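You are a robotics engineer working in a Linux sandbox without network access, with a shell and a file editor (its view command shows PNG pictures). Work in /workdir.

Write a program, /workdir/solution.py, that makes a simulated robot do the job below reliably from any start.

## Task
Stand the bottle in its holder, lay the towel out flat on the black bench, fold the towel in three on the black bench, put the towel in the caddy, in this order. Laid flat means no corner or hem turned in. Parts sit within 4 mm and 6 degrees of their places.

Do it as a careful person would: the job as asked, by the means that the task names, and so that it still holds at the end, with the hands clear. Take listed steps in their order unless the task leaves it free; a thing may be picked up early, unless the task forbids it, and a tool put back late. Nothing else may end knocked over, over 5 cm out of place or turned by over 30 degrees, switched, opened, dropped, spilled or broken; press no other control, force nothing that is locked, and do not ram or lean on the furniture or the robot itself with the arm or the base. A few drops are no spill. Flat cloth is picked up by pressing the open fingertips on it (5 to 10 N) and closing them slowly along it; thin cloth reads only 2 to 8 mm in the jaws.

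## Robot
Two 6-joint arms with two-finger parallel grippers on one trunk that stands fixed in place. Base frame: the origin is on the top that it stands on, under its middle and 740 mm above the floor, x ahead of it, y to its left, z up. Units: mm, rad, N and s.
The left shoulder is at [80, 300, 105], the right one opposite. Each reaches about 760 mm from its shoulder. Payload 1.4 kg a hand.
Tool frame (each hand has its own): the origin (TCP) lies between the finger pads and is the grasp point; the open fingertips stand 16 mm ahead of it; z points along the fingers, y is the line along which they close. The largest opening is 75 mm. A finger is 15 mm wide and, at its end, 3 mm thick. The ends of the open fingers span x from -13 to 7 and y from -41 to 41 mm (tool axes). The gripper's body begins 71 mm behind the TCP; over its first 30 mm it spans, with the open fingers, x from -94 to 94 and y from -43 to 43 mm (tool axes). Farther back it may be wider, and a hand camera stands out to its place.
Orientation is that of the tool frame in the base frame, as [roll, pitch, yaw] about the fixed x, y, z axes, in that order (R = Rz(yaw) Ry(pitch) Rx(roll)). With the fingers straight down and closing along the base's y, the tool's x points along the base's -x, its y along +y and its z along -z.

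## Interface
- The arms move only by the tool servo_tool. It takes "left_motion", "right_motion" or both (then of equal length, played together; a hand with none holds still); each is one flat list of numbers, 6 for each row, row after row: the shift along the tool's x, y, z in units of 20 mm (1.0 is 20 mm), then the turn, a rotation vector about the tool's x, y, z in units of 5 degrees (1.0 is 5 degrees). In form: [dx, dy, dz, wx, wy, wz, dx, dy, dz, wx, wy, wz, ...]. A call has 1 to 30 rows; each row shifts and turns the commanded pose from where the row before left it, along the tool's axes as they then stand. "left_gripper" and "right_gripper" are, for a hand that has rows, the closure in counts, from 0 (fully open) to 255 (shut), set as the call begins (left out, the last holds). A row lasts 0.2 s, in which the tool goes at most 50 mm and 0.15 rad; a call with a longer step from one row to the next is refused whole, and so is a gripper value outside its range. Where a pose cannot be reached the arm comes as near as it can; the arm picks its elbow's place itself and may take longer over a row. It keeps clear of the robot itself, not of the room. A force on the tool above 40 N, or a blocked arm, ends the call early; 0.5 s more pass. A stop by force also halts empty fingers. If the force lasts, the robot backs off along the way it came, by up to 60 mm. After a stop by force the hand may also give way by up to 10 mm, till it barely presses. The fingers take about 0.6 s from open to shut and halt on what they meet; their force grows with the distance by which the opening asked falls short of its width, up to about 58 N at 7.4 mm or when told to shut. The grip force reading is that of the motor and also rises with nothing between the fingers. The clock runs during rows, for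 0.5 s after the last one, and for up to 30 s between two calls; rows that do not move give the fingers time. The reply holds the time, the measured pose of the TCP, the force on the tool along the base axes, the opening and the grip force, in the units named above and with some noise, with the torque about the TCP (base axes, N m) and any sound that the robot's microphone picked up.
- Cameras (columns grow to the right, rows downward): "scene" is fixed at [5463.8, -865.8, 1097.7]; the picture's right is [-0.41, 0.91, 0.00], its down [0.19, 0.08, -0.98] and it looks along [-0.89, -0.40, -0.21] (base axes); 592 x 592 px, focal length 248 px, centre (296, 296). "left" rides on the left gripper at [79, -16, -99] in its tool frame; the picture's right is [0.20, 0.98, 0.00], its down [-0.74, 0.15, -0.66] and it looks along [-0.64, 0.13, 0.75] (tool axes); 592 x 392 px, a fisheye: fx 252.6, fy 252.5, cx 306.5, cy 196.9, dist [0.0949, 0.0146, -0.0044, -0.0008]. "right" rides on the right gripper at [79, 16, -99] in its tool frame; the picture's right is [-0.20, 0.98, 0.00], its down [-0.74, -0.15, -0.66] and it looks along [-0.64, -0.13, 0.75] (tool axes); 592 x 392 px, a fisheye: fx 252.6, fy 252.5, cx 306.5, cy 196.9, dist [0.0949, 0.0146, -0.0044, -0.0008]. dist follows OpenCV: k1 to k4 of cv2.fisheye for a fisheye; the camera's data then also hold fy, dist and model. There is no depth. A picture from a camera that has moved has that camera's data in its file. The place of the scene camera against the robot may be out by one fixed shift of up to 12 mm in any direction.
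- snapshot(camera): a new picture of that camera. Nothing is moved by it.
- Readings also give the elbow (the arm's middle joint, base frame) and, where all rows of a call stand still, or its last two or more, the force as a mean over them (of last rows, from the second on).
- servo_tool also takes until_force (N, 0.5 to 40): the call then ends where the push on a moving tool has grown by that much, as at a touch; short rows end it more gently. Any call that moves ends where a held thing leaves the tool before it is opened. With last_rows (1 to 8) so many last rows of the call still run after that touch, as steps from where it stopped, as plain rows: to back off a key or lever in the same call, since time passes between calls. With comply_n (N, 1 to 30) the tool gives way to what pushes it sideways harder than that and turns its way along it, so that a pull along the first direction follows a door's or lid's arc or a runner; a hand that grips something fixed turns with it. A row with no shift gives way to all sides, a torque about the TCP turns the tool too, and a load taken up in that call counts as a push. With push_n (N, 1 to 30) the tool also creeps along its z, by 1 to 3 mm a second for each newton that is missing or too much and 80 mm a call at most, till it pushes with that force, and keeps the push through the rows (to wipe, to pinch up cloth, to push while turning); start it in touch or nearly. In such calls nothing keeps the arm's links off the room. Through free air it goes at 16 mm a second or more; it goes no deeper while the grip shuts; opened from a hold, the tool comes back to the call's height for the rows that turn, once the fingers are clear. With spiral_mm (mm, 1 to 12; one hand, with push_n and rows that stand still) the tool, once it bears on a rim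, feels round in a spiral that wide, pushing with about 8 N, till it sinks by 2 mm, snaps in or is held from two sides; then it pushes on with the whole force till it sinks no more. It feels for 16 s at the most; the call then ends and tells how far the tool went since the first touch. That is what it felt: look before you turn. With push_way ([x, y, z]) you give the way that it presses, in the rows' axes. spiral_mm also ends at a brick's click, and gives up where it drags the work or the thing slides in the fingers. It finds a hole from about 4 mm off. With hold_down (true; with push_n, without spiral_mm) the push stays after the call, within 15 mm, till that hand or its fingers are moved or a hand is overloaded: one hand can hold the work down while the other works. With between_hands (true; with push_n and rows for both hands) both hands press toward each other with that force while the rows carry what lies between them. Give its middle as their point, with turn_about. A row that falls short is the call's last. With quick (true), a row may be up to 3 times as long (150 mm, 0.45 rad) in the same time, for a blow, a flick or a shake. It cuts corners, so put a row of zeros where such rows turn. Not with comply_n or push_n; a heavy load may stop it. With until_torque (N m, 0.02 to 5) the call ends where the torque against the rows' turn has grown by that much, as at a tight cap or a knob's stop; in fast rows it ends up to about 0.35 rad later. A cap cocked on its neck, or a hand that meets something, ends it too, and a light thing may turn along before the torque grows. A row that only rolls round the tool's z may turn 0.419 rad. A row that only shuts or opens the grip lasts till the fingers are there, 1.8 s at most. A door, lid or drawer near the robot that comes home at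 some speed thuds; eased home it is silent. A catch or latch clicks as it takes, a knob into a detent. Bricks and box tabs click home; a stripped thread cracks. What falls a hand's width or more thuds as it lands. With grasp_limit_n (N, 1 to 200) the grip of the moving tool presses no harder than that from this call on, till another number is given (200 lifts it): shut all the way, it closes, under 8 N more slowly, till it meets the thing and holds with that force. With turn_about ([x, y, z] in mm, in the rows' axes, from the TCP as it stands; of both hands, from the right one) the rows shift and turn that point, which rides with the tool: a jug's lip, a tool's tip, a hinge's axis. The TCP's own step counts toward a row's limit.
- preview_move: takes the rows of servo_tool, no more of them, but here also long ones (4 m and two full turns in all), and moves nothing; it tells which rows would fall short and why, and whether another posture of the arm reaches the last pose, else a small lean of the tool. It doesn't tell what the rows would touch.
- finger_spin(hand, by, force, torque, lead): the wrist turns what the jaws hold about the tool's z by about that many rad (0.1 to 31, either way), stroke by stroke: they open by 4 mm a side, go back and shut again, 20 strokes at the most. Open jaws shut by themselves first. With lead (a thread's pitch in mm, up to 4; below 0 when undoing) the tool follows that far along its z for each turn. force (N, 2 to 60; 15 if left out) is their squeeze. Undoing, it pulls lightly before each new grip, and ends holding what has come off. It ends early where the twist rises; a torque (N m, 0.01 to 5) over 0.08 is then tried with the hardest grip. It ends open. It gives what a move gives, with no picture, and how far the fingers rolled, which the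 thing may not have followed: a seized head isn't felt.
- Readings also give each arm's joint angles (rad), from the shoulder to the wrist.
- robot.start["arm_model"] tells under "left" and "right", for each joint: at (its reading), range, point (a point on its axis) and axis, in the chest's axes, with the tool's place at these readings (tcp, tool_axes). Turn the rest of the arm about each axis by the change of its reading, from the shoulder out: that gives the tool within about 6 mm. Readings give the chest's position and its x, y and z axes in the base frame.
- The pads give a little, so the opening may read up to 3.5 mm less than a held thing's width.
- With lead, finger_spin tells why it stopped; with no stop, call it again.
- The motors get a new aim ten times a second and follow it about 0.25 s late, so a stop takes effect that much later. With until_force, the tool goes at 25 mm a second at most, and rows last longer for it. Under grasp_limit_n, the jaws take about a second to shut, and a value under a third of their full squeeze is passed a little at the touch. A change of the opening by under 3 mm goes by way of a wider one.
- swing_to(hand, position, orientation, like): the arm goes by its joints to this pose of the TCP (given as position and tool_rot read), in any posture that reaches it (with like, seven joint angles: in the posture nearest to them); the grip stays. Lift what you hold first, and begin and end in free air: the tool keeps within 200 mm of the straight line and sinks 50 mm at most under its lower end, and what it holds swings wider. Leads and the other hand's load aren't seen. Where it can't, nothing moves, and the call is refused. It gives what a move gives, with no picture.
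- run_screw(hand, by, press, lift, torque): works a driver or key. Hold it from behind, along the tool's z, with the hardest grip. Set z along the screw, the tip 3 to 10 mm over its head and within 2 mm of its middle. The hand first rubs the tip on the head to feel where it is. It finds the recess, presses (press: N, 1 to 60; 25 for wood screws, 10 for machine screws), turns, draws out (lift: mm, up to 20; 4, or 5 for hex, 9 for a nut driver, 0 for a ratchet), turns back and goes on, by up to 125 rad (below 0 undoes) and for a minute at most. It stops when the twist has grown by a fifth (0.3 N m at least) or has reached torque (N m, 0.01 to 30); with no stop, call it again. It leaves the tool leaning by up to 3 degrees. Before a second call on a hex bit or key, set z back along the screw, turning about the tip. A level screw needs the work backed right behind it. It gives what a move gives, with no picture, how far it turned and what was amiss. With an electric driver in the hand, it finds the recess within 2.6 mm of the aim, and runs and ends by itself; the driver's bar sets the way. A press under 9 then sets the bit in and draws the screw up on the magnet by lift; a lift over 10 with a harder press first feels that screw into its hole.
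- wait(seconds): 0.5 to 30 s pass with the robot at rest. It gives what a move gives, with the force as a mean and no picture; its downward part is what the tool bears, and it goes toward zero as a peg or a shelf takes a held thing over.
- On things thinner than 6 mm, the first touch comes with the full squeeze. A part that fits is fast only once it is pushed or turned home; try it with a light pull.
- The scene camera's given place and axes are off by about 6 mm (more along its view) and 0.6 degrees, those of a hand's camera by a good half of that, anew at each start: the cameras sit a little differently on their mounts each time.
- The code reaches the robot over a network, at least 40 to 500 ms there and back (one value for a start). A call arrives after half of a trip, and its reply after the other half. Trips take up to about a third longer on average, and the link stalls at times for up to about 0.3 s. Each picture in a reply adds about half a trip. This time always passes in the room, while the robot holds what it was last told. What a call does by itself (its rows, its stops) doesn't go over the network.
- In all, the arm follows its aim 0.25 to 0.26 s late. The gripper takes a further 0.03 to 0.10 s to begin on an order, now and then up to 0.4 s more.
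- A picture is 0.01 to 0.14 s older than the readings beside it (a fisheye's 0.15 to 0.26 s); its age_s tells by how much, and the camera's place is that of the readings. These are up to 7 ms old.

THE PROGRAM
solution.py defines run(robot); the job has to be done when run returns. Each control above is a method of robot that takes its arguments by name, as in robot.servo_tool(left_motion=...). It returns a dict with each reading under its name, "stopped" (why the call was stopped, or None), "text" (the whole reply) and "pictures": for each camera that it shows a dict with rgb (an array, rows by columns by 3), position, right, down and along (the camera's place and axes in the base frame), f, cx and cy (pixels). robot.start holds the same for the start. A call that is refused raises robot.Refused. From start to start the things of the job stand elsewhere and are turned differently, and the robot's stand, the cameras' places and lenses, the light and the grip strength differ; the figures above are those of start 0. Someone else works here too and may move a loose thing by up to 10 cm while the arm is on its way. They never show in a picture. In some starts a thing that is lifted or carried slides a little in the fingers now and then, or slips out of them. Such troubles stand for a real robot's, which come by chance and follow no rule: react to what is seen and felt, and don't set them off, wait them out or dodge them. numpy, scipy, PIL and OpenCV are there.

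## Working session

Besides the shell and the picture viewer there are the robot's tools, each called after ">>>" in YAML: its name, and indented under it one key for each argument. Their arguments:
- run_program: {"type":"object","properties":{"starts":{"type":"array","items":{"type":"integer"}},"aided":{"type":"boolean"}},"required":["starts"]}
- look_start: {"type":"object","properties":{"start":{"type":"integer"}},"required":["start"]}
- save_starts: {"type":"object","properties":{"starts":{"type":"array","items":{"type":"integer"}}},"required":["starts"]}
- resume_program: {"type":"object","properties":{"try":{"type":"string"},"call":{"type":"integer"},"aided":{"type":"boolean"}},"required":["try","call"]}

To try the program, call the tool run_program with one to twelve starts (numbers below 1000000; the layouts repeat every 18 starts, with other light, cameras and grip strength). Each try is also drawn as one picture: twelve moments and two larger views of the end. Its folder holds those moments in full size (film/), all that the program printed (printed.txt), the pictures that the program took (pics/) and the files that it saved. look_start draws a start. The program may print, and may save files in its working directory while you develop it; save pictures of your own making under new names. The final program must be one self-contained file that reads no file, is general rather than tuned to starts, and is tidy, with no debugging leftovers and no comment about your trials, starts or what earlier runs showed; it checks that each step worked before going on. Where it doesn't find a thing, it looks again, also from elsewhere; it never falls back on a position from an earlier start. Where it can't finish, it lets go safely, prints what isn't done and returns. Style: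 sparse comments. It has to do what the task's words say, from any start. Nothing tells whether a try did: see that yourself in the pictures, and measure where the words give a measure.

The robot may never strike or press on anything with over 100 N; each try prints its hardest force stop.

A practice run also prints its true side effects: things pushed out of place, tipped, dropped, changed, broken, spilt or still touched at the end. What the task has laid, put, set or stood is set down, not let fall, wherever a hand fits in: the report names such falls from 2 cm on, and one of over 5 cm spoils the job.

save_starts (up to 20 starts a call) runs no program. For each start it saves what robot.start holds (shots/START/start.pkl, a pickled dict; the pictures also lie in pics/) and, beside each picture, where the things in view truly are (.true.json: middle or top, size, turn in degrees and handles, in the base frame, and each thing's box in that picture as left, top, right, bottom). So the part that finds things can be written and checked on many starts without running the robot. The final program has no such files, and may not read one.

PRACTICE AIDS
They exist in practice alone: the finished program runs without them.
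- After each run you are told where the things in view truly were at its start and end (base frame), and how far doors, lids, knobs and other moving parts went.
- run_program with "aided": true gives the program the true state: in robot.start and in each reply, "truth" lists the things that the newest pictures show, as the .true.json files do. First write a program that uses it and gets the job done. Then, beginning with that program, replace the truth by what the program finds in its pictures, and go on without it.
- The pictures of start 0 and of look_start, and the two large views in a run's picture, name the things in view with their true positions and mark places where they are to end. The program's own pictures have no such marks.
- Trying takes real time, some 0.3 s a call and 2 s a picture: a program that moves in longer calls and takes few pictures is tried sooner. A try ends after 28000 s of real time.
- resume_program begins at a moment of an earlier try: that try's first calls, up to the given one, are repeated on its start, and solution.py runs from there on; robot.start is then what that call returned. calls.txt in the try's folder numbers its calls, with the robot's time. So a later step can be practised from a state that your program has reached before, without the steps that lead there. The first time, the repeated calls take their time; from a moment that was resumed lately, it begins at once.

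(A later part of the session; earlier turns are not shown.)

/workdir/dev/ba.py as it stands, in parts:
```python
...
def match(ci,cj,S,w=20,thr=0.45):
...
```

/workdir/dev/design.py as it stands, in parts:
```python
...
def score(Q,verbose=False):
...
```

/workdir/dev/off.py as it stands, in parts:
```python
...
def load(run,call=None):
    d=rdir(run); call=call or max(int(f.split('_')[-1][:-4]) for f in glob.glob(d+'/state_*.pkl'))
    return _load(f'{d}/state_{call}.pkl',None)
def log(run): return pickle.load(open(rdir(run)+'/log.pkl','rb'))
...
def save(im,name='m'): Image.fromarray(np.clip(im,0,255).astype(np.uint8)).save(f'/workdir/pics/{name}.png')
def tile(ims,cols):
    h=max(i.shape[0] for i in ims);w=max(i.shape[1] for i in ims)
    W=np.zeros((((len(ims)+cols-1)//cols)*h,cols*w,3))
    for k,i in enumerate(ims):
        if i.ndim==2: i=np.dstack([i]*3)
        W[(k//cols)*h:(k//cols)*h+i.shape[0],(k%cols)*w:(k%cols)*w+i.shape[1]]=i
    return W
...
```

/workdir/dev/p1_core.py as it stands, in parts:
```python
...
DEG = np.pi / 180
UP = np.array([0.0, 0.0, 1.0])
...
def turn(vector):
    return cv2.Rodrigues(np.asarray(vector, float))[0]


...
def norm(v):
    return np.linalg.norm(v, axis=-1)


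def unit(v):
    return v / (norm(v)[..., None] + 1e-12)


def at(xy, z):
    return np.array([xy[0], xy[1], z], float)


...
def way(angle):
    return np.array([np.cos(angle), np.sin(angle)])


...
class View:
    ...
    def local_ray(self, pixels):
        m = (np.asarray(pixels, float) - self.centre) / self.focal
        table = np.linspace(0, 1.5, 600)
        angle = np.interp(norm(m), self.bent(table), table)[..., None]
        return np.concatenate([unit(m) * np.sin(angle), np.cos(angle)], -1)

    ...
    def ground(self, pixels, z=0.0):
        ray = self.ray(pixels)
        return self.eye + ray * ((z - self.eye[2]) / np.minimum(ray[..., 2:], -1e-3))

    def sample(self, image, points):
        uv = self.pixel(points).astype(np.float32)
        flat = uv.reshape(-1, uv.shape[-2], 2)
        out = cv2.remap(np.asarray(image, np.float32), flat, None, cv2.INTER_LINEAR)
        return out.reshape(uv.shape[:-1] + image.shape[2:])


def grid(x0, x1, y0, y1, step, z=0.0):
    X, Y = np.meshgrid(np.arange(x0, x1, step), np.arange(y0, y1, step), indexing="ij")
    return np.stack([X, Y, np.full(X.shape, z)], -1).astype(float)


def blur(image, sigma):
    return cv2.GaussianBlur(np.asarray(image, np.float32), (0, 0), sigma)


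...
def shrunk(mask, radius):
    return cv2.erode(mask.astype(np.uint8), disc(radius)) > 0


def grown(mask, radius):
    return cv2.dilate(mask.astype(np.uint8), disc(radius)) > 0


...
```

```bash
cd /workdir/dev; cat devlib.py; echo ------; cat exp.py; echo ------; cat off.py; echo -----; cat td.py; echo ----; cat mk.sh last.sh
```

```text
import pickle, time, os, traceback, gzip
np.set_printoptions(precision=1,suppress=True,linewidth=170)
class Spy:
    def __init__(s,robot,offset=0):
        s._r=robot; s.start=robot.start; s.Refused=robot.Refused; s.log=[('start',{},robot.start)]; s.offset=offset
    def n(s): return len(s.log)-1+s.offset
    def __getattr__(s,name):
        def f(**kw):
            t=time.time(); r=getattr(s._r,name)(**kw); r['_real']=time.time()-t; s.log.append((name,kw,r))
            if r.get('stopped'): print('   [stopped]',s.n(),r['stopped'])
            for l in r.get('text','').split('\n'):
                if 'out of reach' in l: print('   [short]',s.n(),l)
            return r
        return f
def thing(rig,name,key='centre'):
    for _,_,r in rig.robot.log[::-1]:
        for t in r.get('truth') or []:
            if name in t['name'] and key in t: return t
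def show(rig,h,tag=''):
    p,R=rig.pose(h); print(f'#{rig.robot.n()} t={rig.now["clock"]} {tag} {h} tip',p,'z',(R[:,2]*100),'F',rig.force(h),'w',rig.width(h),rig.now[h+'_gripper_force'])
def tw(rig,tag=''):
    t=thing(rig,'towel')
    if t: print(f'#{rig.robot.n()}',tag,'TOWEL',t['centre'],np.array(t['own_corners']).astype(int).tolist(),'open',t['lies_open'],'top',t['top_z'])
    return t
class _P(pickle.Pickler):
    def persistent_id(s,o):
        if isinstance(o,Spy): return 'SPY'
        if isinstance(o,type) and globals().get(o.__name__) is o: return o.__name__
        if isinstance(o,np.ndarray) and o.shape==GRAIN.shape[:2]: return 'NONE'
def _load(path,spy):
    class U(pickle.Unpickler):
        def persistent_load(s,k): return spy if k=='SPY' else None if k=='NONE' else globals()[k]
    rig=U(open(path,'rb')).load()
    if 'aim' in rig.__dict__:
        aim=rig.__dict__.pop('aim'); rig.sent={h:aim[h]-(rig.arms[h].error(aim[h])-rig.arms[h].errors[:6]) for h in HANDS}
    if rig.calibration: rig.calibration.grains=[bench_grain(v) for v in rig.calibration.views]
    return rig
def mark(rig,tag=''):
    print(f'== MARK {rig.robot.n()} t={rig.now["clock"]} {tag}')
    _P(open(f'state_{rig.robot.n()}.pkl','wb'),4).dump(rig)
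def run(robot):
    if 'RESUME' in globals():
        spy=Spy(robot,RESUME[1]); rig=_load(f'/workdir/runs/{RESUME[0]}/state_{RESUME[1]}.pkl',spy)
        if 'left_position' in robot.start: rig.now=robot.start
    else: spy=Spy(robot); rig=Rig(spy)
    try: go(rig)
    except Exception: print(traceback.format_exc())
    finally:
        pickle.dump(spy.log,open('log.pkl','wb')); mark(rig,'end')
        print('real time in calls',round(sum(r.get('_real',0) for _,_,r in spy.log)))
------
def pinch(rig,poses,opening=40,newtons=7,rows=8):
    paths=rig.plan({h:[(at(p,-1),R)] for h,(p,R) in poses.items()},15)
    for h in paths: paths[h]+= [rig.arms[h].pushing(paths[h][-1],-UP*newtons)]
    rig.play(paths,still=2)
    for h in poses: show(rig,h,'pressed')
    rig.send({h:[[0]*6]*rows for h in poses},{h:0 for h in poses})
    for h in poses: show(rig,h,'shut')
def hover(rig,poses,z=70,opening=40):
    rig.swing({h:rig.arms[h].solve((at(p,z),R)) for h,(p,R) in poses.items()},{h:opening for h in poses},still=1)
def both(x,half,z,lean,y=0,toe=0):
    return {h:[(np.array([x,y+SIDE[h]*half,z],float),facing(-SIDE[h]*toe*DEG,lean*DEG))] for h in HANDS}
def chain(*rs): return {h:sum([r[h] for r in rs],[]) for h in rs[0]}
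def top(rig,h='left'):
    o=[x for x in HANDS if x!=h][0]
    rig.swing({h:OVER_MIDDLE,o:PARKED},{h:75,o:75},still=2); rig.look(h); tw(rig,'top')
def preview(rig,routes):
    kw={}
    for h,route in routes.items():
        poses=[rig.arms[h].reported(rig.sent[h])]
        for p,R in route: poses.append((p-R@TIP,R))
        kw[h+'_motion']=np.ravel([np.r_[Ra.T@(b-a)/20,turn_of(Ra.T@Rb)/(5*DEG)] for (a,Ra),(b,Rb) in zip(poses,poses[1:])]).tolist()
    return rig.robot._r.preview_move(**kw)
def drag(rig,poses,shifts,newtons=3):
    paths=rig.plan({h:[(at(p,0),R)] for h,(p,R) in poses.items()},15)
    ends={h:paths[h][-1] for h in paths}
    slide=rig.plan({h:[(at(np.array(p)+shifts[h],0),R)] for h,(p,R) in poses.items()},6,ends)
    for h in paths: paths[h]+= [rig.arms[h].pushing(q,-UP*newtons) for q in [ends[h]]*2+slide[h]]
    rig.play(paths,still=2)
    for h in poses: show(rig,h,'dragged')
    rig.move({h:[(at(rig.pose(h)[0],50),R)] for h,(p,R) in poses.items()})
def corners(rig): return np.array(thing(rig,'towel')['own_corners'])
def redness(rgb):
    r,g,b=np.moveaxis(rgb.astype(np.float32),2,0)
    return (r-np.maximum(g,b)-0.5*abs(g-b))/(r+15)
def outline(v,z=1.0):
    G=grid(-60,620,-450,450,1.0,z)
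    m=(v.sample(redness(v.rgb),G)>0.33)&(v.sample(v.lens,G)>0.5)
    cs=cv2.findContours(m.astype(np.uint8),cv2.RETR_EXTERNAL,cv2.CHAIN_APPROX_NONE)[0]
    c=max(cs,key=cv2.contourArea)[:,0]; return G[c[:,1],c[:,0],:2]
def quad(v):
    c=outline(v); return {k:c[np.argmax(c@d)] for k,d in dict(nl=(-1,1),nr=(-1,-1),fl=(1,1),fr=(1,-1)).items()}
def top(rig,h='right'):
    o=[x for x in HANDS if x!=h][0]
    rig.swing({h:PARKED,o:PARKED},{h:75,o:75}); rig.swing({h:OVER_MIDDLE},still=2); v=rig.look(h); tw(rig,'top'); q=quad(v); print(q); rig.swing({h:PARKED}); return q
def Ry(d): return turn([0,d*DEG,0])
def fold(rig,P,x1,theta,opening=36,height=75,zend=10,pull=0):
    hover(rig,P,50,opening)
    for h in HANDS: rig.look(h)
    pinch(rig,P); rig.look('left'); tw(rig,'pinched')
    routes={}
    for h,(p,R) in P.items():
        routes[h]=[]
        for t in np.linspace(0,1,9)[1:]:
            a=t*np.pi; x=p[0]+(x1-p[0])*(1-np.cos(a))/2; z=height*np.sin(a)**0.8+zend*t if t<1 else zend
            routes[h].append((np.array([x,p[1]+SIDE[h]*pull,z]),Ry(theta*max(0,2*t-1))@R))
    rig.move(routes,pace=20,still=2); mark(rig)
    for h in HANDS: show(rig,h,'over'); rig.look(h)
    tw(rig,'over')
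    rig.send({h:[[0]*6]*3 for h in HANDS},{h:16 for h in HANDS})
    rig.move({h:[(r[-1][0]-r[-1][1][:,2]*25,r[-1][1]),(r[-1][0]-r[-1][1][:,2]*25+UP*40,P[h][1])] for h,r in routes.items()},pace=15)
    for h in HANDS: rig.look(h)
    tw(rig,'released')
def eased(rig,h,p,R):
    out=unit(at(p[:2]-rig.arms[h].base,0)); ax=np.cross(out,UP)
    for l in range(0,80,3):
        S=turn(ax*l*DEG)@R
        if rig.arms[h].solve((p,S),margin=0.08) is not None: return (p,S)
    print('no way',p)
------
import pickle,sys,glob,os,json
from PIL import Image
exec(open('/workdir/dev/p1_core.py').read())
for _f in sorted(glob.glob('/workdir/dev/p[2-9]_*.py')): exec(open(_f).read())
exec(open('/workdir/dev/devlib.py').read())
def rdir(run): return glob.glob(f'/workdir/runs/{run}')[0]
def load(run,call=None):
    d=rdir(run); call=call or max(int(f.split('_')[-1][:-4]) for f in glob.glob(d+'/state_*.pkl'))
    return _load(f'{d}/state_{call}.pkl',None)
def log(run): return pickle.load(open(rdir(run)+'/log.pkl','rb'))
def views(run,rig=None):
    rig=rig or load(run); L=log(run); out=[]; now=L[0][2]
    for i,(n,k,r) in enumerate(L):
        if n=='snapshot':
            h=k['camera']
            if h in HANDS and h+'_joint angles' in now:
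                v=View(r['pictures'][h],h,rig.arms[h],np.array(now[h+'_joint angles'])[JOINTS]); v.truth=r.get('truth'); v.i=i; v.width=now[h+'_gripper_width']; out.append(v)
        elif 'left_position' in r: now=r
    return out
def save(im,name='m'): Image.fromarray(np.clip(im,0,255).astype(np.uint8)).save(f'/workdir/pics/{name}.png')
def tile(ims,cols):
    h=max(i.shape[0] for i in ims);w=max(i.shape[1] for i in ims)
    W=np.zeros((((len(ims)+cols-1)//cols)*h,cols*w,3))
    for k,i in enumerate(ims):
        if i.ndim==2: i=np.dstack([i]*3)
        W[(k//cols)*h:(k//cols)*h+i.shape[0],(k%cols)*w:(k%cols)*w+i.shape[1]]=i
    return W
def topdown(v,x0=60,x1=480,y0=-230,y1=230,step=0.5,z=1.0,truth=True):
    G=grid(x0,x1,y0,y1,step,z); im=np.ascontiguousarray(v.sample(v.rgb,G)[::-1,::-1]).clip(0,255).astype(np.uint8)
    px=lambda p:(int((y1-step-p[1])/step),int((x1-step-p[0])/step))
    for t in (getattr(v,'truth',None) or []) if truth else []:
        for c in t.get('own_corners',[]): cv2.circle(im,px(c),3,(0,255,0),1)
    return im
-----
from off import *
ims=[]
for a in sys.argv[1:]:
    run,_,idx=a.partition(':'); V=views(run+'*' if len(run)==3 else run)
    for i in (idx.split(',') if idx else ['-1']): ims.append(topdown(V[int(i)],step=0.7 if len(sys.argv)<4 else 0.9,truth=False))
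save(tile(ims,min(3,len(ims))))
----
cd /workdir/dev; cat "$@" > ../solution.py; python3 -m py_compile ../solution.py; date
# last.sh N COLS SCALE [run]
cd /workdir; r=${4:-$(ls runs | sort | tail -1)}; python3 dev/mont.py $2 $3 $(ls runs/$r/pics/*.png | grep -v scene | tail -$1); echo $r
```

```bash
cd /workdir; ls runs; cat dev/t6.py; echo ----; cat dev/t7.py; ls shots | head -30; cat shots/11/*left*.true.json 2>/dev/null | head -150 || true; ls shots/11 shots/11/pics
```

```text
002_start1
003_start4
004_start4
005_start0
005_start4
006_start4
007_start0
007_start1
007_start10
007_start11
007_start2
007_start3
007_start4
007_start5
007_start6
007_start7
007_start8
007_start9
008_start11
009_start11
010_start11
011_start11
012_start11
013_start11
014_start11
015_start11
016_start11
017_start11
018_start11
019_start11
020_start11
021_start11
022_start11
023_start11
024_start11
025_start11
026_start11
027_start11
028_start11
029_start11
RESUME=('028_start11',124)
def go(rig):
    h='left'; o='right'; R=facing(90*DEG); y=612
    E=lambda x,y,z,R: eased(rig,h,np.array([x,y,z],float),R)
    for x,z,l,y in ((370,310,52,620),(360,275,48,620),(320,240,42,615),(260,185,32,610),(200,120,20,605),(150,60,10,602),(120,16,0,601)):
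        r=E(x,y,z,Ry(-l)@R); rig.move({h:[r]},pace=20); show(rig,h); rig.look(h); tw(rig)
    mark(rig)
    rig.send({h:[[0]*6]*3},{h:22}); rig.move({h:[(at((120,601),90),R)]}); rig.look(h); tw(rig)
    rig.swing({h:OVER_SIDE},{h:75},still=2); rig.look(h); print(thing(rig,'towel'))
----
RESUME=('007_start11',19)
import re
def first(r):
    m=re.search(r'short: row (\d+).*?\(row \d+: ([^;]*);',r['text']); return (int(m.group(1))-1,m.group(2)) if m else (None,'')
def go(rig):
    h='left'; b=rig.arms[h].base
    print('own base, bearing -45')
    for z in (0,80):
      for lean in (0,15,30):
        out=[]
        for off in (-90,-60,-30,0,30,60,90):
            rs=list(range(300,60,-10)); R=facing((-45+off)*DEG,lean*DEG)
            i,why=first(preview(rig,{h:[(at(b+way(-45*DEG)*300,80),facing(-45*DEG))]+[(at(b+way(-45*DEG)*r,z),R) for r in rs]}))
            out.append(f'{off}:{rs[i-1] if i else i} {why[-12:]}')
        print(z,lean,out)
    print('mast: y=120,80,40,0 x falling')
    rig.swing({'right':OVER_SIDE*[-1,1,1,1,1,1]})
    for y in (160,120,80,40,0,-40,-80):
        out=[]
        for yaw in (0,-45,-90,-135):
            xs=list(range(250,-30,-10)); R=facing(yaw*DEG)
            i,why=first(preview(rig,{h:[(at((300,100),60),R)]+[(at((x,y),0),R) for x in xs]}))
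            out.append(f'{yaw}:{xs[i-1] if i else i} {why[-12:]}')
        print(y,out)
    for x,toe,lean,z in ((250,0,0,20),(250,30,0,20),(250,90,0,20),(250,-30,0,20),(250,45,25,20),(250,80,30,20),(120,0,0,20),(400,0,0,20),(330,0,50,300),(330,30,50,300)):
        q=rig.arms['right'].solve((at((x,-100),z+60),facing(toe*DEG,lean*DEG+(10*DEG if z>100 else 0))))
        if q is None: print('no',x,toe); continue
        rig.swing({'right':q})
        ys=list(range(200,-90,-10)); R=facing(-toe*DEG,lean*DEG+(10*DEG if z>100 else 0))
        i,why=first(preview(rig,{h:[(at((x,y),z+60),R) for y in ys]}))
        print('x',x,'toe',toe,'lean',lean,'blocked at spacing',ys[i]+100 if i is not None else None,why)
0
1
10
11
12
13
14
15
16
17
2
3
4
5
6
7
8
9
shots/11:
pics
start.pkl

shots/11/pics:
000_left.json
000_left.png
000_left.true.json
000_right.json
000_right.png
000_right.true.json
000_scene.json
000_scene.png
000_scene.true.json
```

```bash
cd /workdir/dev; cat > s1.py <<'E'
from off import *
ims=[]
for s in range(12):
    rig=load(f'007_start{s}',19)
    V=rig.views
    G=grid(-200,680,-800,800,2.5,0.0)
    acc=np.zeros(G.shape);w=np.zeros(G.shape[:2])
    best=np.zeros(G.shape[:2])
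    for v in V:
        m=v.sample(v.free,G)>0.99
        d=G-v.eye; score=m*(v.eye[2]/norm(d))**2/norm(d)
        im=v.sample(v.rgb,G)
        k=score>best; acc[k]=im[k]; best[k]=score[k]
    ims.append(acc[::-1,::-1])
save(tile(ims,3))
L=log('007_start11')
import pprint
for t in L[-2][2].get('truth') or []: pprint.pprint(t,width=200,compact=True)
seen={}
for _,_,r in L:
    for t in r.get('truth') or []: seen[t['name']]=t
for k,t in seen.items(): print(t)
E
python3 s1.py
```

```text
{'centre': [37.0, -118.0, 53.0], 'foot_top_z': [0.0, 106.0], 'name': 'lens cleaner bottle', 'size': [42.0, 42.0, 106.0], 'tilt': 0, 'yaw': -120.0}
{'centre': [300.0, 84.0, 14.0],
 'corners': [[383.0, 62.0, 6.0], [378.0, 146.0, 11.0], [189.0, 130.0, 17.0], [205.0, -46.0, 1.0]],
 'lies_open': 0.36,
 'name': 'towel',
 'own_corners': [[340.0, 62.0, 1.0], [380.0, 117.0, 1.0], [195.0, 112.0, 1.0], [205.0, -46.0, 1.0]],
 'top_z': 49.0}
{'name': 'black bench', 'size': [1280.0, 700.0], 'top': [125.0, 300.0, 0.0], 'yaw': 90.0}
{'name': 'caddy', 'size': [153.0, 344.0], 'top': [265.0, 600.0, 4.0], 'yaw': 90.0}
{'centre': [265.0, 630.0, 21.0], 'foot_top_z': [0.0, 42.0], 'name': 'caddy', 'size': [220.0, 350.0, 42.0], 'tilt': 0, 'yaw': 90.0}
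{'name': 'towel', 'centre': [300.0, 84.0, 14.0], 'corners': [[383.0, 62.0, 6.0], [378.0, 146.0, 11.0], [189.0, 130.0, 17.0], [205.0, -46.0, 1.0]], 'top_z': 49.0, 'own_corners': [[340.0, 62.0, 1.0], [380.0, 117.0, 1.0], [195.0, 112.0, 1.0], [205.0, -46.0, 1.0]], 'lies_open': 0.36}
{'name': 'black bench', 'top': [125.0, 300.0, 0.0], 'size': [1280.0, 700.0], 'yaw': 90.0}
{'name': 'caddy', 'top': [265.0, 600.0, 4.0], 'size': [153.0, 344.0], 'yaw': 90.0}
{'name': 'lens cleaner bottle', 'centre': [37.0, -118.0, 53.0], 'size': [42.0, 42.0, 106.0], 'yaw': -120.0, 'tilt': 0, 'foot_top_z': [0.0, 106.0]}
```

View /workdir/pics/m.png

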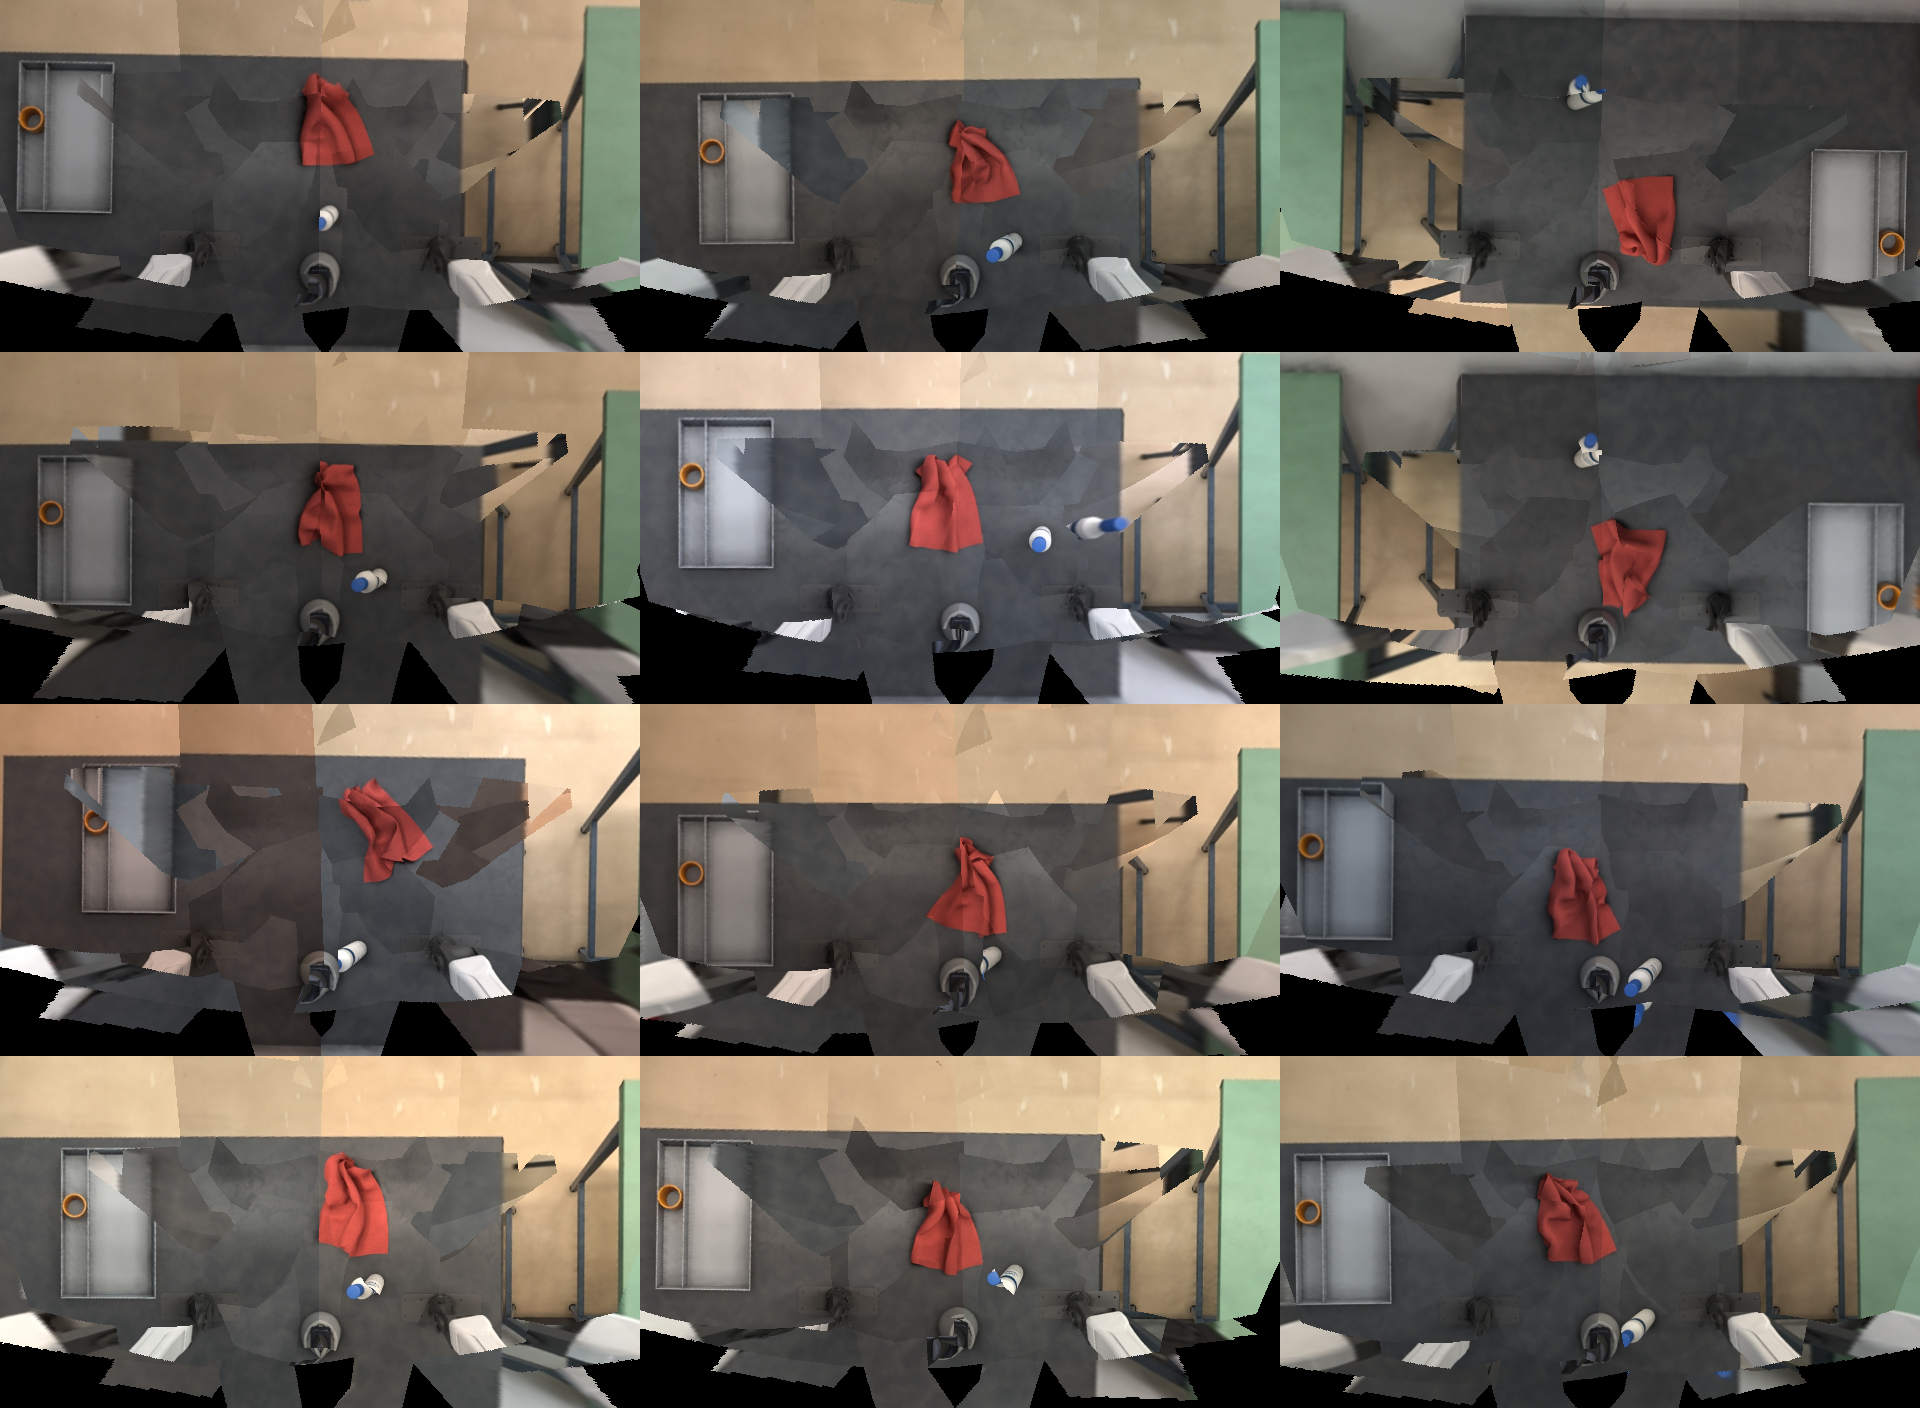

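```bash
cd /workdir/dev; cat > s1.py <<'E'
from off import *
rig=load('007_start7',19)
save(tile([v.rgb for v in rig.views],3))
for v in rig.views: print(v.hand, v.eye, v.axes[:,2])
E
python3 s1.py
```

```text
left [236.4 126.  497.7] [ 0.5  0.1 -0.9]
right [ 196.8 -526.9  495.1] [ 0.7  0.  -0.7]
left [161.6 263.9 352.7] [ 0.5 -0.3 -0.8]
right [ 262.9 -238.   301. ] [-0.1  0.8 -0.6]
left [339.3 234.2 315.6] [ 0.5 -0.7 -0.5]
right [ 346.6 -226.2  323.3] [ 0.5  0.7 -0.6]
left [272.5 228.4 304.4] [-0.1 -0.8 -0.6]
right [ 173.4 -270.8  353.9] [ 0.4  0.4 -0.8]
left [202.8 526.4 505.6] [ 0.7 -0.1 -0.8]
right [ 245.7 -130.2  503.4] [ 0.4 -0.1 -0.9]
```

View /workdir/pics/m.png

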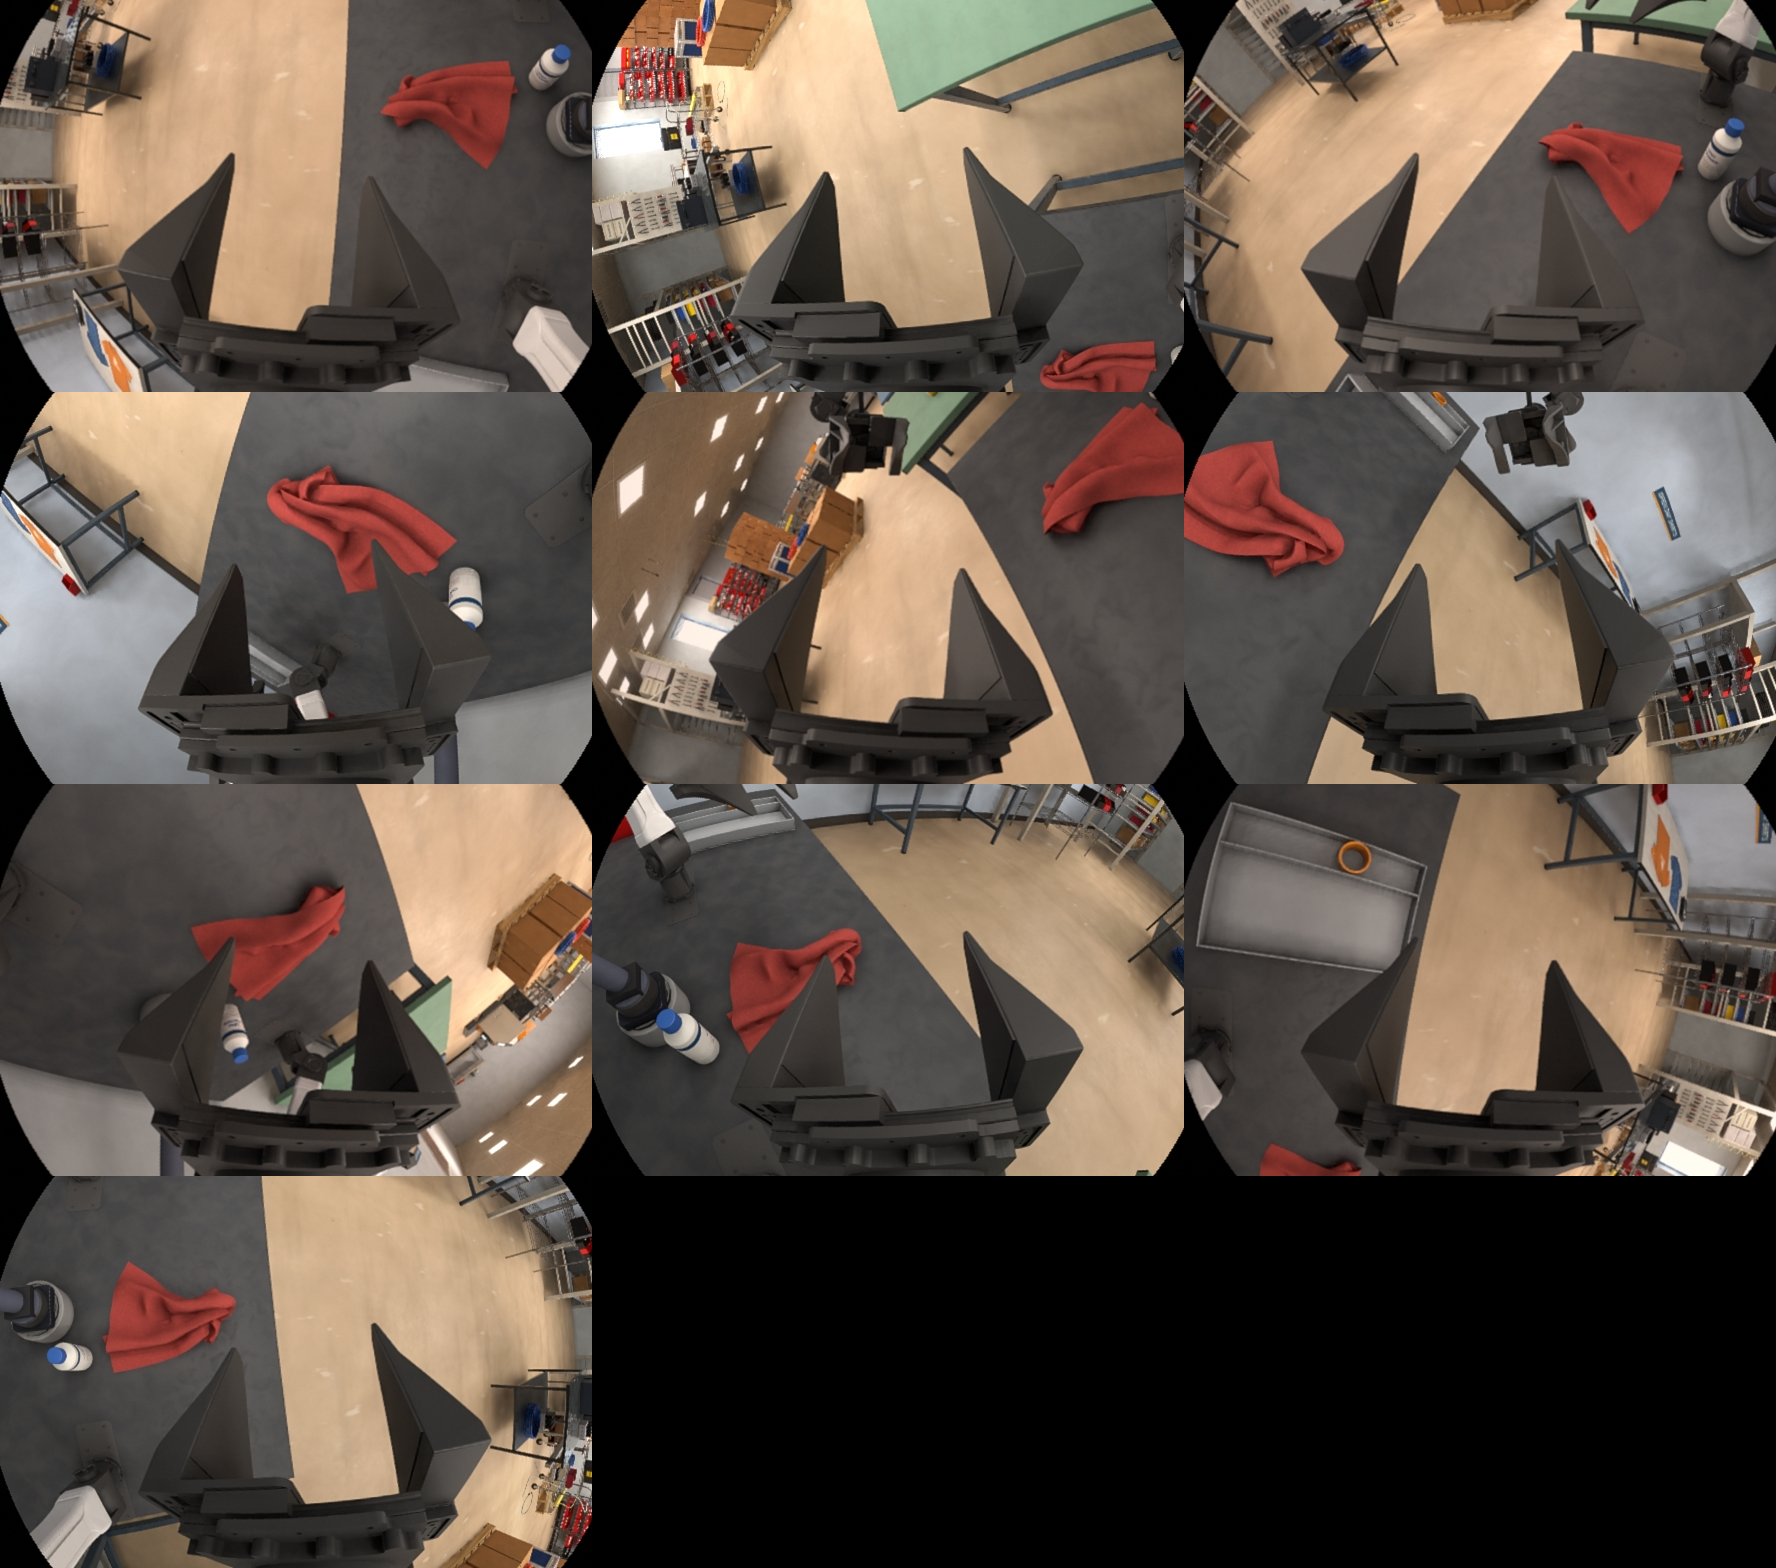

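```bash
cd /workdir/dev; cat > p2_sight.py <<'E'


# ---------------------------------------------------------------- finding the hard things

BOTTLE_RADIUS, CAP_RADIUS, CAP_LENGTH, CAP_HEIGHT = 21.0, 12.0, 18.0, 97.0
RIM, FLOOR, HOLDER_RADIUS = 42.0, 4.0, 25.0
CADDY_HALF, HOLDER_PLACE, DIVIDER, BAY = np.array([173.5, 108.5]), np.array([45.0, 77.0]), 48.0, -30.0


def channels(rgb):
    return np.moveaxis(np.asarray(rgb, np.float32), -1, 0)


def blueness(rgb):
    r, g, b = channels(rgb)
    return (b - r) / (b + 25)


def orangeness(rgb):
    r, g, b = channels(rgb)
    return np.minimum(r - b, 2.6 * np.minimum(g - b, r - g)) / (r + 20)


def redness(rgb):
    r, g, b = channels(rgb)
    return (r - np.maximum(g, b) - 0.5 * abs(g - b)) / (r + 15)


def blobs(mask, least):
    """The (column, row) pixels of each connected patch."""
    count, labels, stats, _ = cv2.connectedComponentsWithStats(mask.astype(np.uint8))
    return [np.argwhere(labels == k)[:, ::-1] for k in range(1, count) if stats[k, cv2.CC_STAT_AREA] >= least]


def solid_angle(view, pixels):
    ray = view.local_ray(pixels)
    return norm(np.cross(view.local_ray(pixels + [1, 0]) - ray, view.local_ray(pixels + [0, 1]) - ray)).sum()


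def on_bench(point):
    return -200 < point[0] < 700 and abs(point[1]) < 850


def caps(view):
    """Rays to blue patches that could be the bottle's cap, with their apparent size."""
    mask = (blueness(blur(view.rgb, 0.7)) > 0.42) & (view.rgb[..., 2] > 75) & view.lens
    mask = grown(shrunk(mask, 1), 1)
    found = []
    for pixels in blobs(mask, 25):
        spread = np.linalg.eigvalsh(np.cov(pixels.T))
        if spread[1] < 3.5 * spread[0] and len(pixels) > 0.85 * 4 * np.pi * np.sqrt(spread.prod()):
            found.append((unit(view.ray(pixels).mean(0)), solid_angle(view, pixels)))
    return found


def bottle_fit(view, cap, axis, size):
    """How well a bottle with its cap there, and this axis from foot to cap, explains the picture."""
    sight = cap - view.eye
    slant = abs(unit(sight) @ axis)
    area = np.pi * CAP_RADIUS ** 2 * slant + 2 * CAP_RADIUS * CAP_LENGTH * np.sqrt(max(0, 1 - slant ** 2))
    if not on_bench(cap) or not 0.6 < size * (sight @ sight) / area < 1.5:
        return 0.0
    side = unit(np.cross(sight, axis))
    body = np.array([cap - axis * s + side * k * 16 for s in (24, 48, 62, 76, 88) for k in (-1, 1)])
    seen = view.sample(view.free, body) > 0.5
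    colours = view.sample(view.rgb, body)
    white = (colours.min(1) > 95) & (colours.min(1) > 0.6 * colours.max(1))
    return np.sum(white & seen) / max(seen.sum(), 5)


def standing_bottles(view, foot=0.0):
    found = []
    for ray, size in caps(view):
        if ray[2] < -0.15:
            cap = view.eye + ray * (foot + CAP_HEIGHT - view.eye[2]) / ray[2]
            if bottle_fit(view, cap, UP, size) > 0.55:
                found.append(cap[:2])
    return found


def consensus(sightings, within):
    """The weighted middle of the largest cluster of (place, weight), or None."""
    if not sightings:
        return None
    places, weights = (np.array(column) for column in zip(*sightings))
    close = norm(places[:, None] - places) < within
    best = close[np.argmax(close.sum(1) + weights / weights.sum())]
    return np.average(places[best], 0, weights[best])


def trust(view, place, z):
    sight = at(place, z) - view.eye
    return (sight[2] / (sight @ sight)) ** 2


def find_bottle(views):
    return consensus([(p, trust(v, p, CAP_HEIGHT)) for v in views for p in standing_bottles(v)], 20)


def holder_in(view, near, reach=12):
    """The middle of the holder's rim, searched for round a place, with the strength of the match."""
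    half = reach + 34
    plane = grid(near[0] - half, near[0] + half + 0.1, near[1] - half, near[1] + half + 0.1, 0.5, RIM)
    orange = view.sample(np.clip(orangeness(view.rgb) / 0.5, 0, 1), plane)
    offsets = grid(-34, 34.1, -34, 34.1, 0.5)[..., :2]
    radius = norm(offsets)
    beyond = unit(offsets) @ unit(np.asarray(near) - view.eye[:2])
    rim = abs(radius - HOLDER_RADIUS) < 2
    bare = ((abs(radius - HOLDER_RADIUS - 4) < 2) & (beyond > -0.15)) | ((abs(radius - HOLDER_RADIUS + 4) < 2) & (beyond < 0))
    fit = cv2.matchTemplate(orange, (rim / rim.sum() - bare / bare.sum()).astype(np.float32), cv2.TM_CCORR)
    _, peak, _, (j, i) = cv2.minMaxLoc(blur(fit, 1))
    return np.asarray(near) + np.array([i, j]) * 0.5 - reach, peak


def find_holder(views):
    sightings = []
    for view in views:
        for pixels in blobs(grown((orangeness(view.rgb) > 0.5) & view.lens, 1), 40):
            points = view.ground(pixels, RIM)[:, :2]
            middle = (points.min(0) + points.max(0)) / 2
            if on_bench(middle) and 40 < np.ptp(points, axis=0).max() < 100:
                place, strength = holder_in(view, middle, 24)
                if strength > 0.3:
                    sightings.append((place, trust(view, place, RIM)))
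    return consensus(sightings, 15)


class Caddy:
    """The caddy's pose, from the bright top edges of its walls."""

    def __init__(self, views, holder):
        plane = grid(holder[0] - 330, holder[0] + 330, holder[1] - 330, holder[1] + 330, 1.0, RIM - 2)
        ridges, weights = np.zeros(plane.shape[:2]), np.zeros(plane.shape[:2])
        for view in views:
            level = np.log(view.sample(view.rgb.mean(2), plane) + 10)
            seen = shrunk(view.sample(view.free, plane) > 0.99, 5)
            ridges += np.clip(blur(level, 1.5) - blur(level, 5), -0.1, 0.1) * seen
            weights += seen
        ridges = (ridges / np.maximum(weights, 1)).astype(np.float32)
        t = np.linspace(-1, 1, 60)[:, None]
        walls = np.vstack([t * [CADDY_HALF[0], 0] + [0, y] for y in (-CADDY_HALF[1], DIVIDER, CADDY_HALF[1])]
                          + [t * [0, CADDY_HALF[1]] + [x, 0] for x in (-CADDY_HALF[0], CADDY_HALF[0])])

        def best(yaws, shifts):
            fits = []
            for yaw in yaws:
                R = turn(UP * yaw)[:2, :2]
                cells = (walls - HOLDER_PLACE) @ R.T + shifts[:, None] + 330
                scores = cv2.remap(ridges, cells[..., ::-1].astype(np.float32), None, cv2.INTER_LINEAR).mean(1)
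                fits.append((scores.max(), yaw, holder + shifts[scores.argmax()] - R @ HOLDER_PLACE))
            return max(fits, key=lambda fit: fit[0])

        yaw = best(np.arange(0, 360, 1.5) * DEG, grid(-9, 10, -9, 10, 3)[..., :2].reshape(-1, 2))[1]
        self.strength, self.yaw, self.centre = best(yaw + np.arange(-2, 2.1, 0.25) * DEG,
                                                    grid(-10, 11, -10, 11, 1)[..., :2].reshape(-1, 2))
        self.holder = holder
        self.bay = self.centre + BAY * way(self.yaw + np.pi / 2)


def bench_front(views):
    """How far ahead the black bench reaches."""
    strip = grid(250, 760, -220, 220, 2.0)
    off, seen = np.zeros(len(strip)), np.zeros(len(strip))
    for view in views:
        colours = view.sample(view.rgb, strip)
        shown = (view.sample(view.free, strip) > 0.99) & (redness(colours) < 0.25)
        if shown[:60].sum() > 500:
            level = np.median(colours[:60][shown[:60]].mean(1))
            off += np.sum(shown & (colours.mean(2) > 1.45 * level), 1)
            seen += shown.sum(1)
    beyond = np.convolve(off > 0.6 * seen, np.ones(7), "same") >= 4
    return strip[np.argmax(beyond) if beyond.any() else -1, 0, 0]
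E
cat > s1.py <<'E'
from off import *
for s in range(12):
    rig=load(f'007_start{s}',19); V=rig.views
    T={}
    for _,_,r in log(f'007_start{s}'):
        for t in r.get('truth') or []:
            if 'centre' in t: T[t['name']]=np.array(t['centre'])
    t0=time.time()
    b=find_bottle(V); h=find_holder(V); 
    c=Caddy([V[8] if h[1]>0 else V[1]],h)
    print(s,'bottle',b,T.get('lens cleaner bottle'),[len(standing_bottles(v)) for v in V],'holder',h,'caddy',c.centre,T['caddy'][:2],round(c.yaw/DEG,1),round(c.strength,3),h-c.centre,'front',bench_front(V),round(time.time()-t0,1))
    print('    ',[np.round(p-b,1).tolist() for v in V for p in standing_bottles(v)], holder_in(V[8] if h[1]>0 else V[1],h)[1])
E
python3 s1.py
```

```text
0 bottle [142.8 -25.2] [144. -23.  53.] [1, 0, 0, 0, 0, 0, 0, 1, 0, 1] holder [370.4 707.9] caddy [327.1 625.7] [315. 630.] 359.0 0.088 [43.3 82.2] front 536.0 0.4
     [[-0.1, -2.4], [0.7, 1.7], [-0.5, 0.6]] 0.45504581928253174
1 bottle [  74.2 -134.7] [  81. -135.   53.] [0, 0, 0, 1, 0, 0, 0, 1, 0, 1] holder [294.3 613.6] caddy [253.7 531.5] [265. 530.] 0.2 0.079 [40.7 82.2] front 480.0 0.4
     [[-0.5, -0.4], [0.5, 0.9], [-0.3, -1.1]] 0.43693575263023376
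2 bottle [426.6  60. ] [423.  70.  53.] [1, 0, 1, 0, 1, 1, 1, 1, 0, 1] holder [  77.3 -718.2] caddy [ 121.  -636.2] [ 135. -630.] 178.8 0.066 [-43.7 -82. ] front 658.0 0.3
     [[0.9, -0.4], [0.6, -2.3], [-0.6, -0.9], [-1.4, 3.6], [0.4, -1.0], [-0.1, 2.3], [0.2, 2.3]] 0.4779701232910156
3 bottle [ 115.4 -147.3] [ 107. -145.   53.] [0, 0, 0, 1, 0, 0, 0, 1, 0, 1] holder [272.3 664.3] caddy [236.9 582.5] [215. 580.] -0.2 0.053 [35.3 81.8] front 450.0 0.4
     [[-0.3, -0.8], [0.5, 1.1], [-0.5, -0.9]] 0.47853004932403564
4 bottle [ 221.5 -206.8] [ 220. -204.   53.] [0, 1, 0, 1, 0, 0, 1, 0, 0, 1] holder [358.9 660.3] caddy [317.9 578.3] [315. 580.] 0.0 0.071 [41. 82.] front 538.0 0.4
     [[1.0, 2.8], [-0.3, 0.0], [0.6, -3.3], [0.4, -0.7]] 0.5064376592636108
5 bottle [412.2  43.6] [422.  44.  53.] [1, 0, 1, 1, 1, 1, 1, 1, 0, 1] holder [  74.5 -711.3] caddy [ 117.2 -630.7] [ 135. -630.] 179.5 0.059 [-42.7 -80.6] front 638.0 0.4
     [[0.3, -0.9], [0.6, -2.5], [0.4, 3.4], [-1.2, -1.3], [-1.0, 3.1], [0.3, -2.1], [1.6, 4.0], [1.2, 1.7]] 0.34154877066612244
6 bottle [ 64.4 -97.2] [ 55. -95.  53.] [0, 0, 0, 1, 0, 0, 0, 1, 0, 1] holder [376.9 557.3] caddy [338.9 477.9] [315. 480.] 359.2 0.038 [38.  79.4] front 552.0 0.4
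     [[0.0, -1.6], [0.3, 1.1], [-0.4, -0.0]] 0.4211811125278473
7 bottle [ 50.3 -84.8] [ 58. -85.  53.] [1, 0, 0, 0, 0, 0, 1, 1, 0, 1] holder [251.6 662. ] caddy [211.6 579. ] [215. 580.] 0.0 0.069 [40. 83.] front 430.0 0.4
     [[-0.2, -2.1], [-0.6, -3.0], [0.2, 1.7], [-0.0, 0.3]] 0.42737314105033875
8 bottle [  21.  -134.9] [  26. -133.   53.] [0, 0, 1, 1, 0, 0, 0, 1, 0, 1] holder [314.6 707.5] caddy [272.9 624.9] [265. 630.] 359.5 0.079 [41.7 82.6] front 486.0 0.4
     [[0.3, -4.4], [-1.1, 0.0], [0.6, 1.2], [-0.1, -0.9]] 0.492056667804718
9 bottle [ 112.3 -140.3] [ 123. -136.   53.] [1, 1, 1, 1, 0, 0, 1, 1, 0, 1] holder [298.2 607.6] caddy [256.9 526.8] [265. 530.] -0.2 0.063 [41.3 80.8] front 478.0 0.4
     [[0.3, -1.4], [1.7, 1.0], [0.9, -3.1], [-0.3, -0.1], [-1.3, -6.6], [0.2, 1.3], [-0.6, -0.1]] 0.4612361788749695
10 bottle [ 135.7 -139.1] [ 137. -140.   53.] [0, 0, 1, 1, 0, 0, 1, 0, 0, 1] holder [319.  710.4] caddy [277.3 628.4] [265. 630.] 358.7 0.085 [41.7 82. ] front 488.0 0.4
     [[1.5, -1.6], [-0.3, 0.7], [-0.5, -3.6], [0.3, 0.1]] 0.39245474338531494
11 bottle [  24.4 -118.3] [  37. -118.   53.] [0, 0, 1, 1, 0, 0, 1, 1, 0, 1] holder [282.8 714.5] caddy [243.8 631.9] [265. 630.] 0.8 0.086 [39.  82.6] front 472.0 0.4
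     [[1.4, -3.0], [-1.0, 0.5], [-0.5, -4.8], [0.4, 1.3], [-0.1, -0.4]] 0.4878162443637848
```

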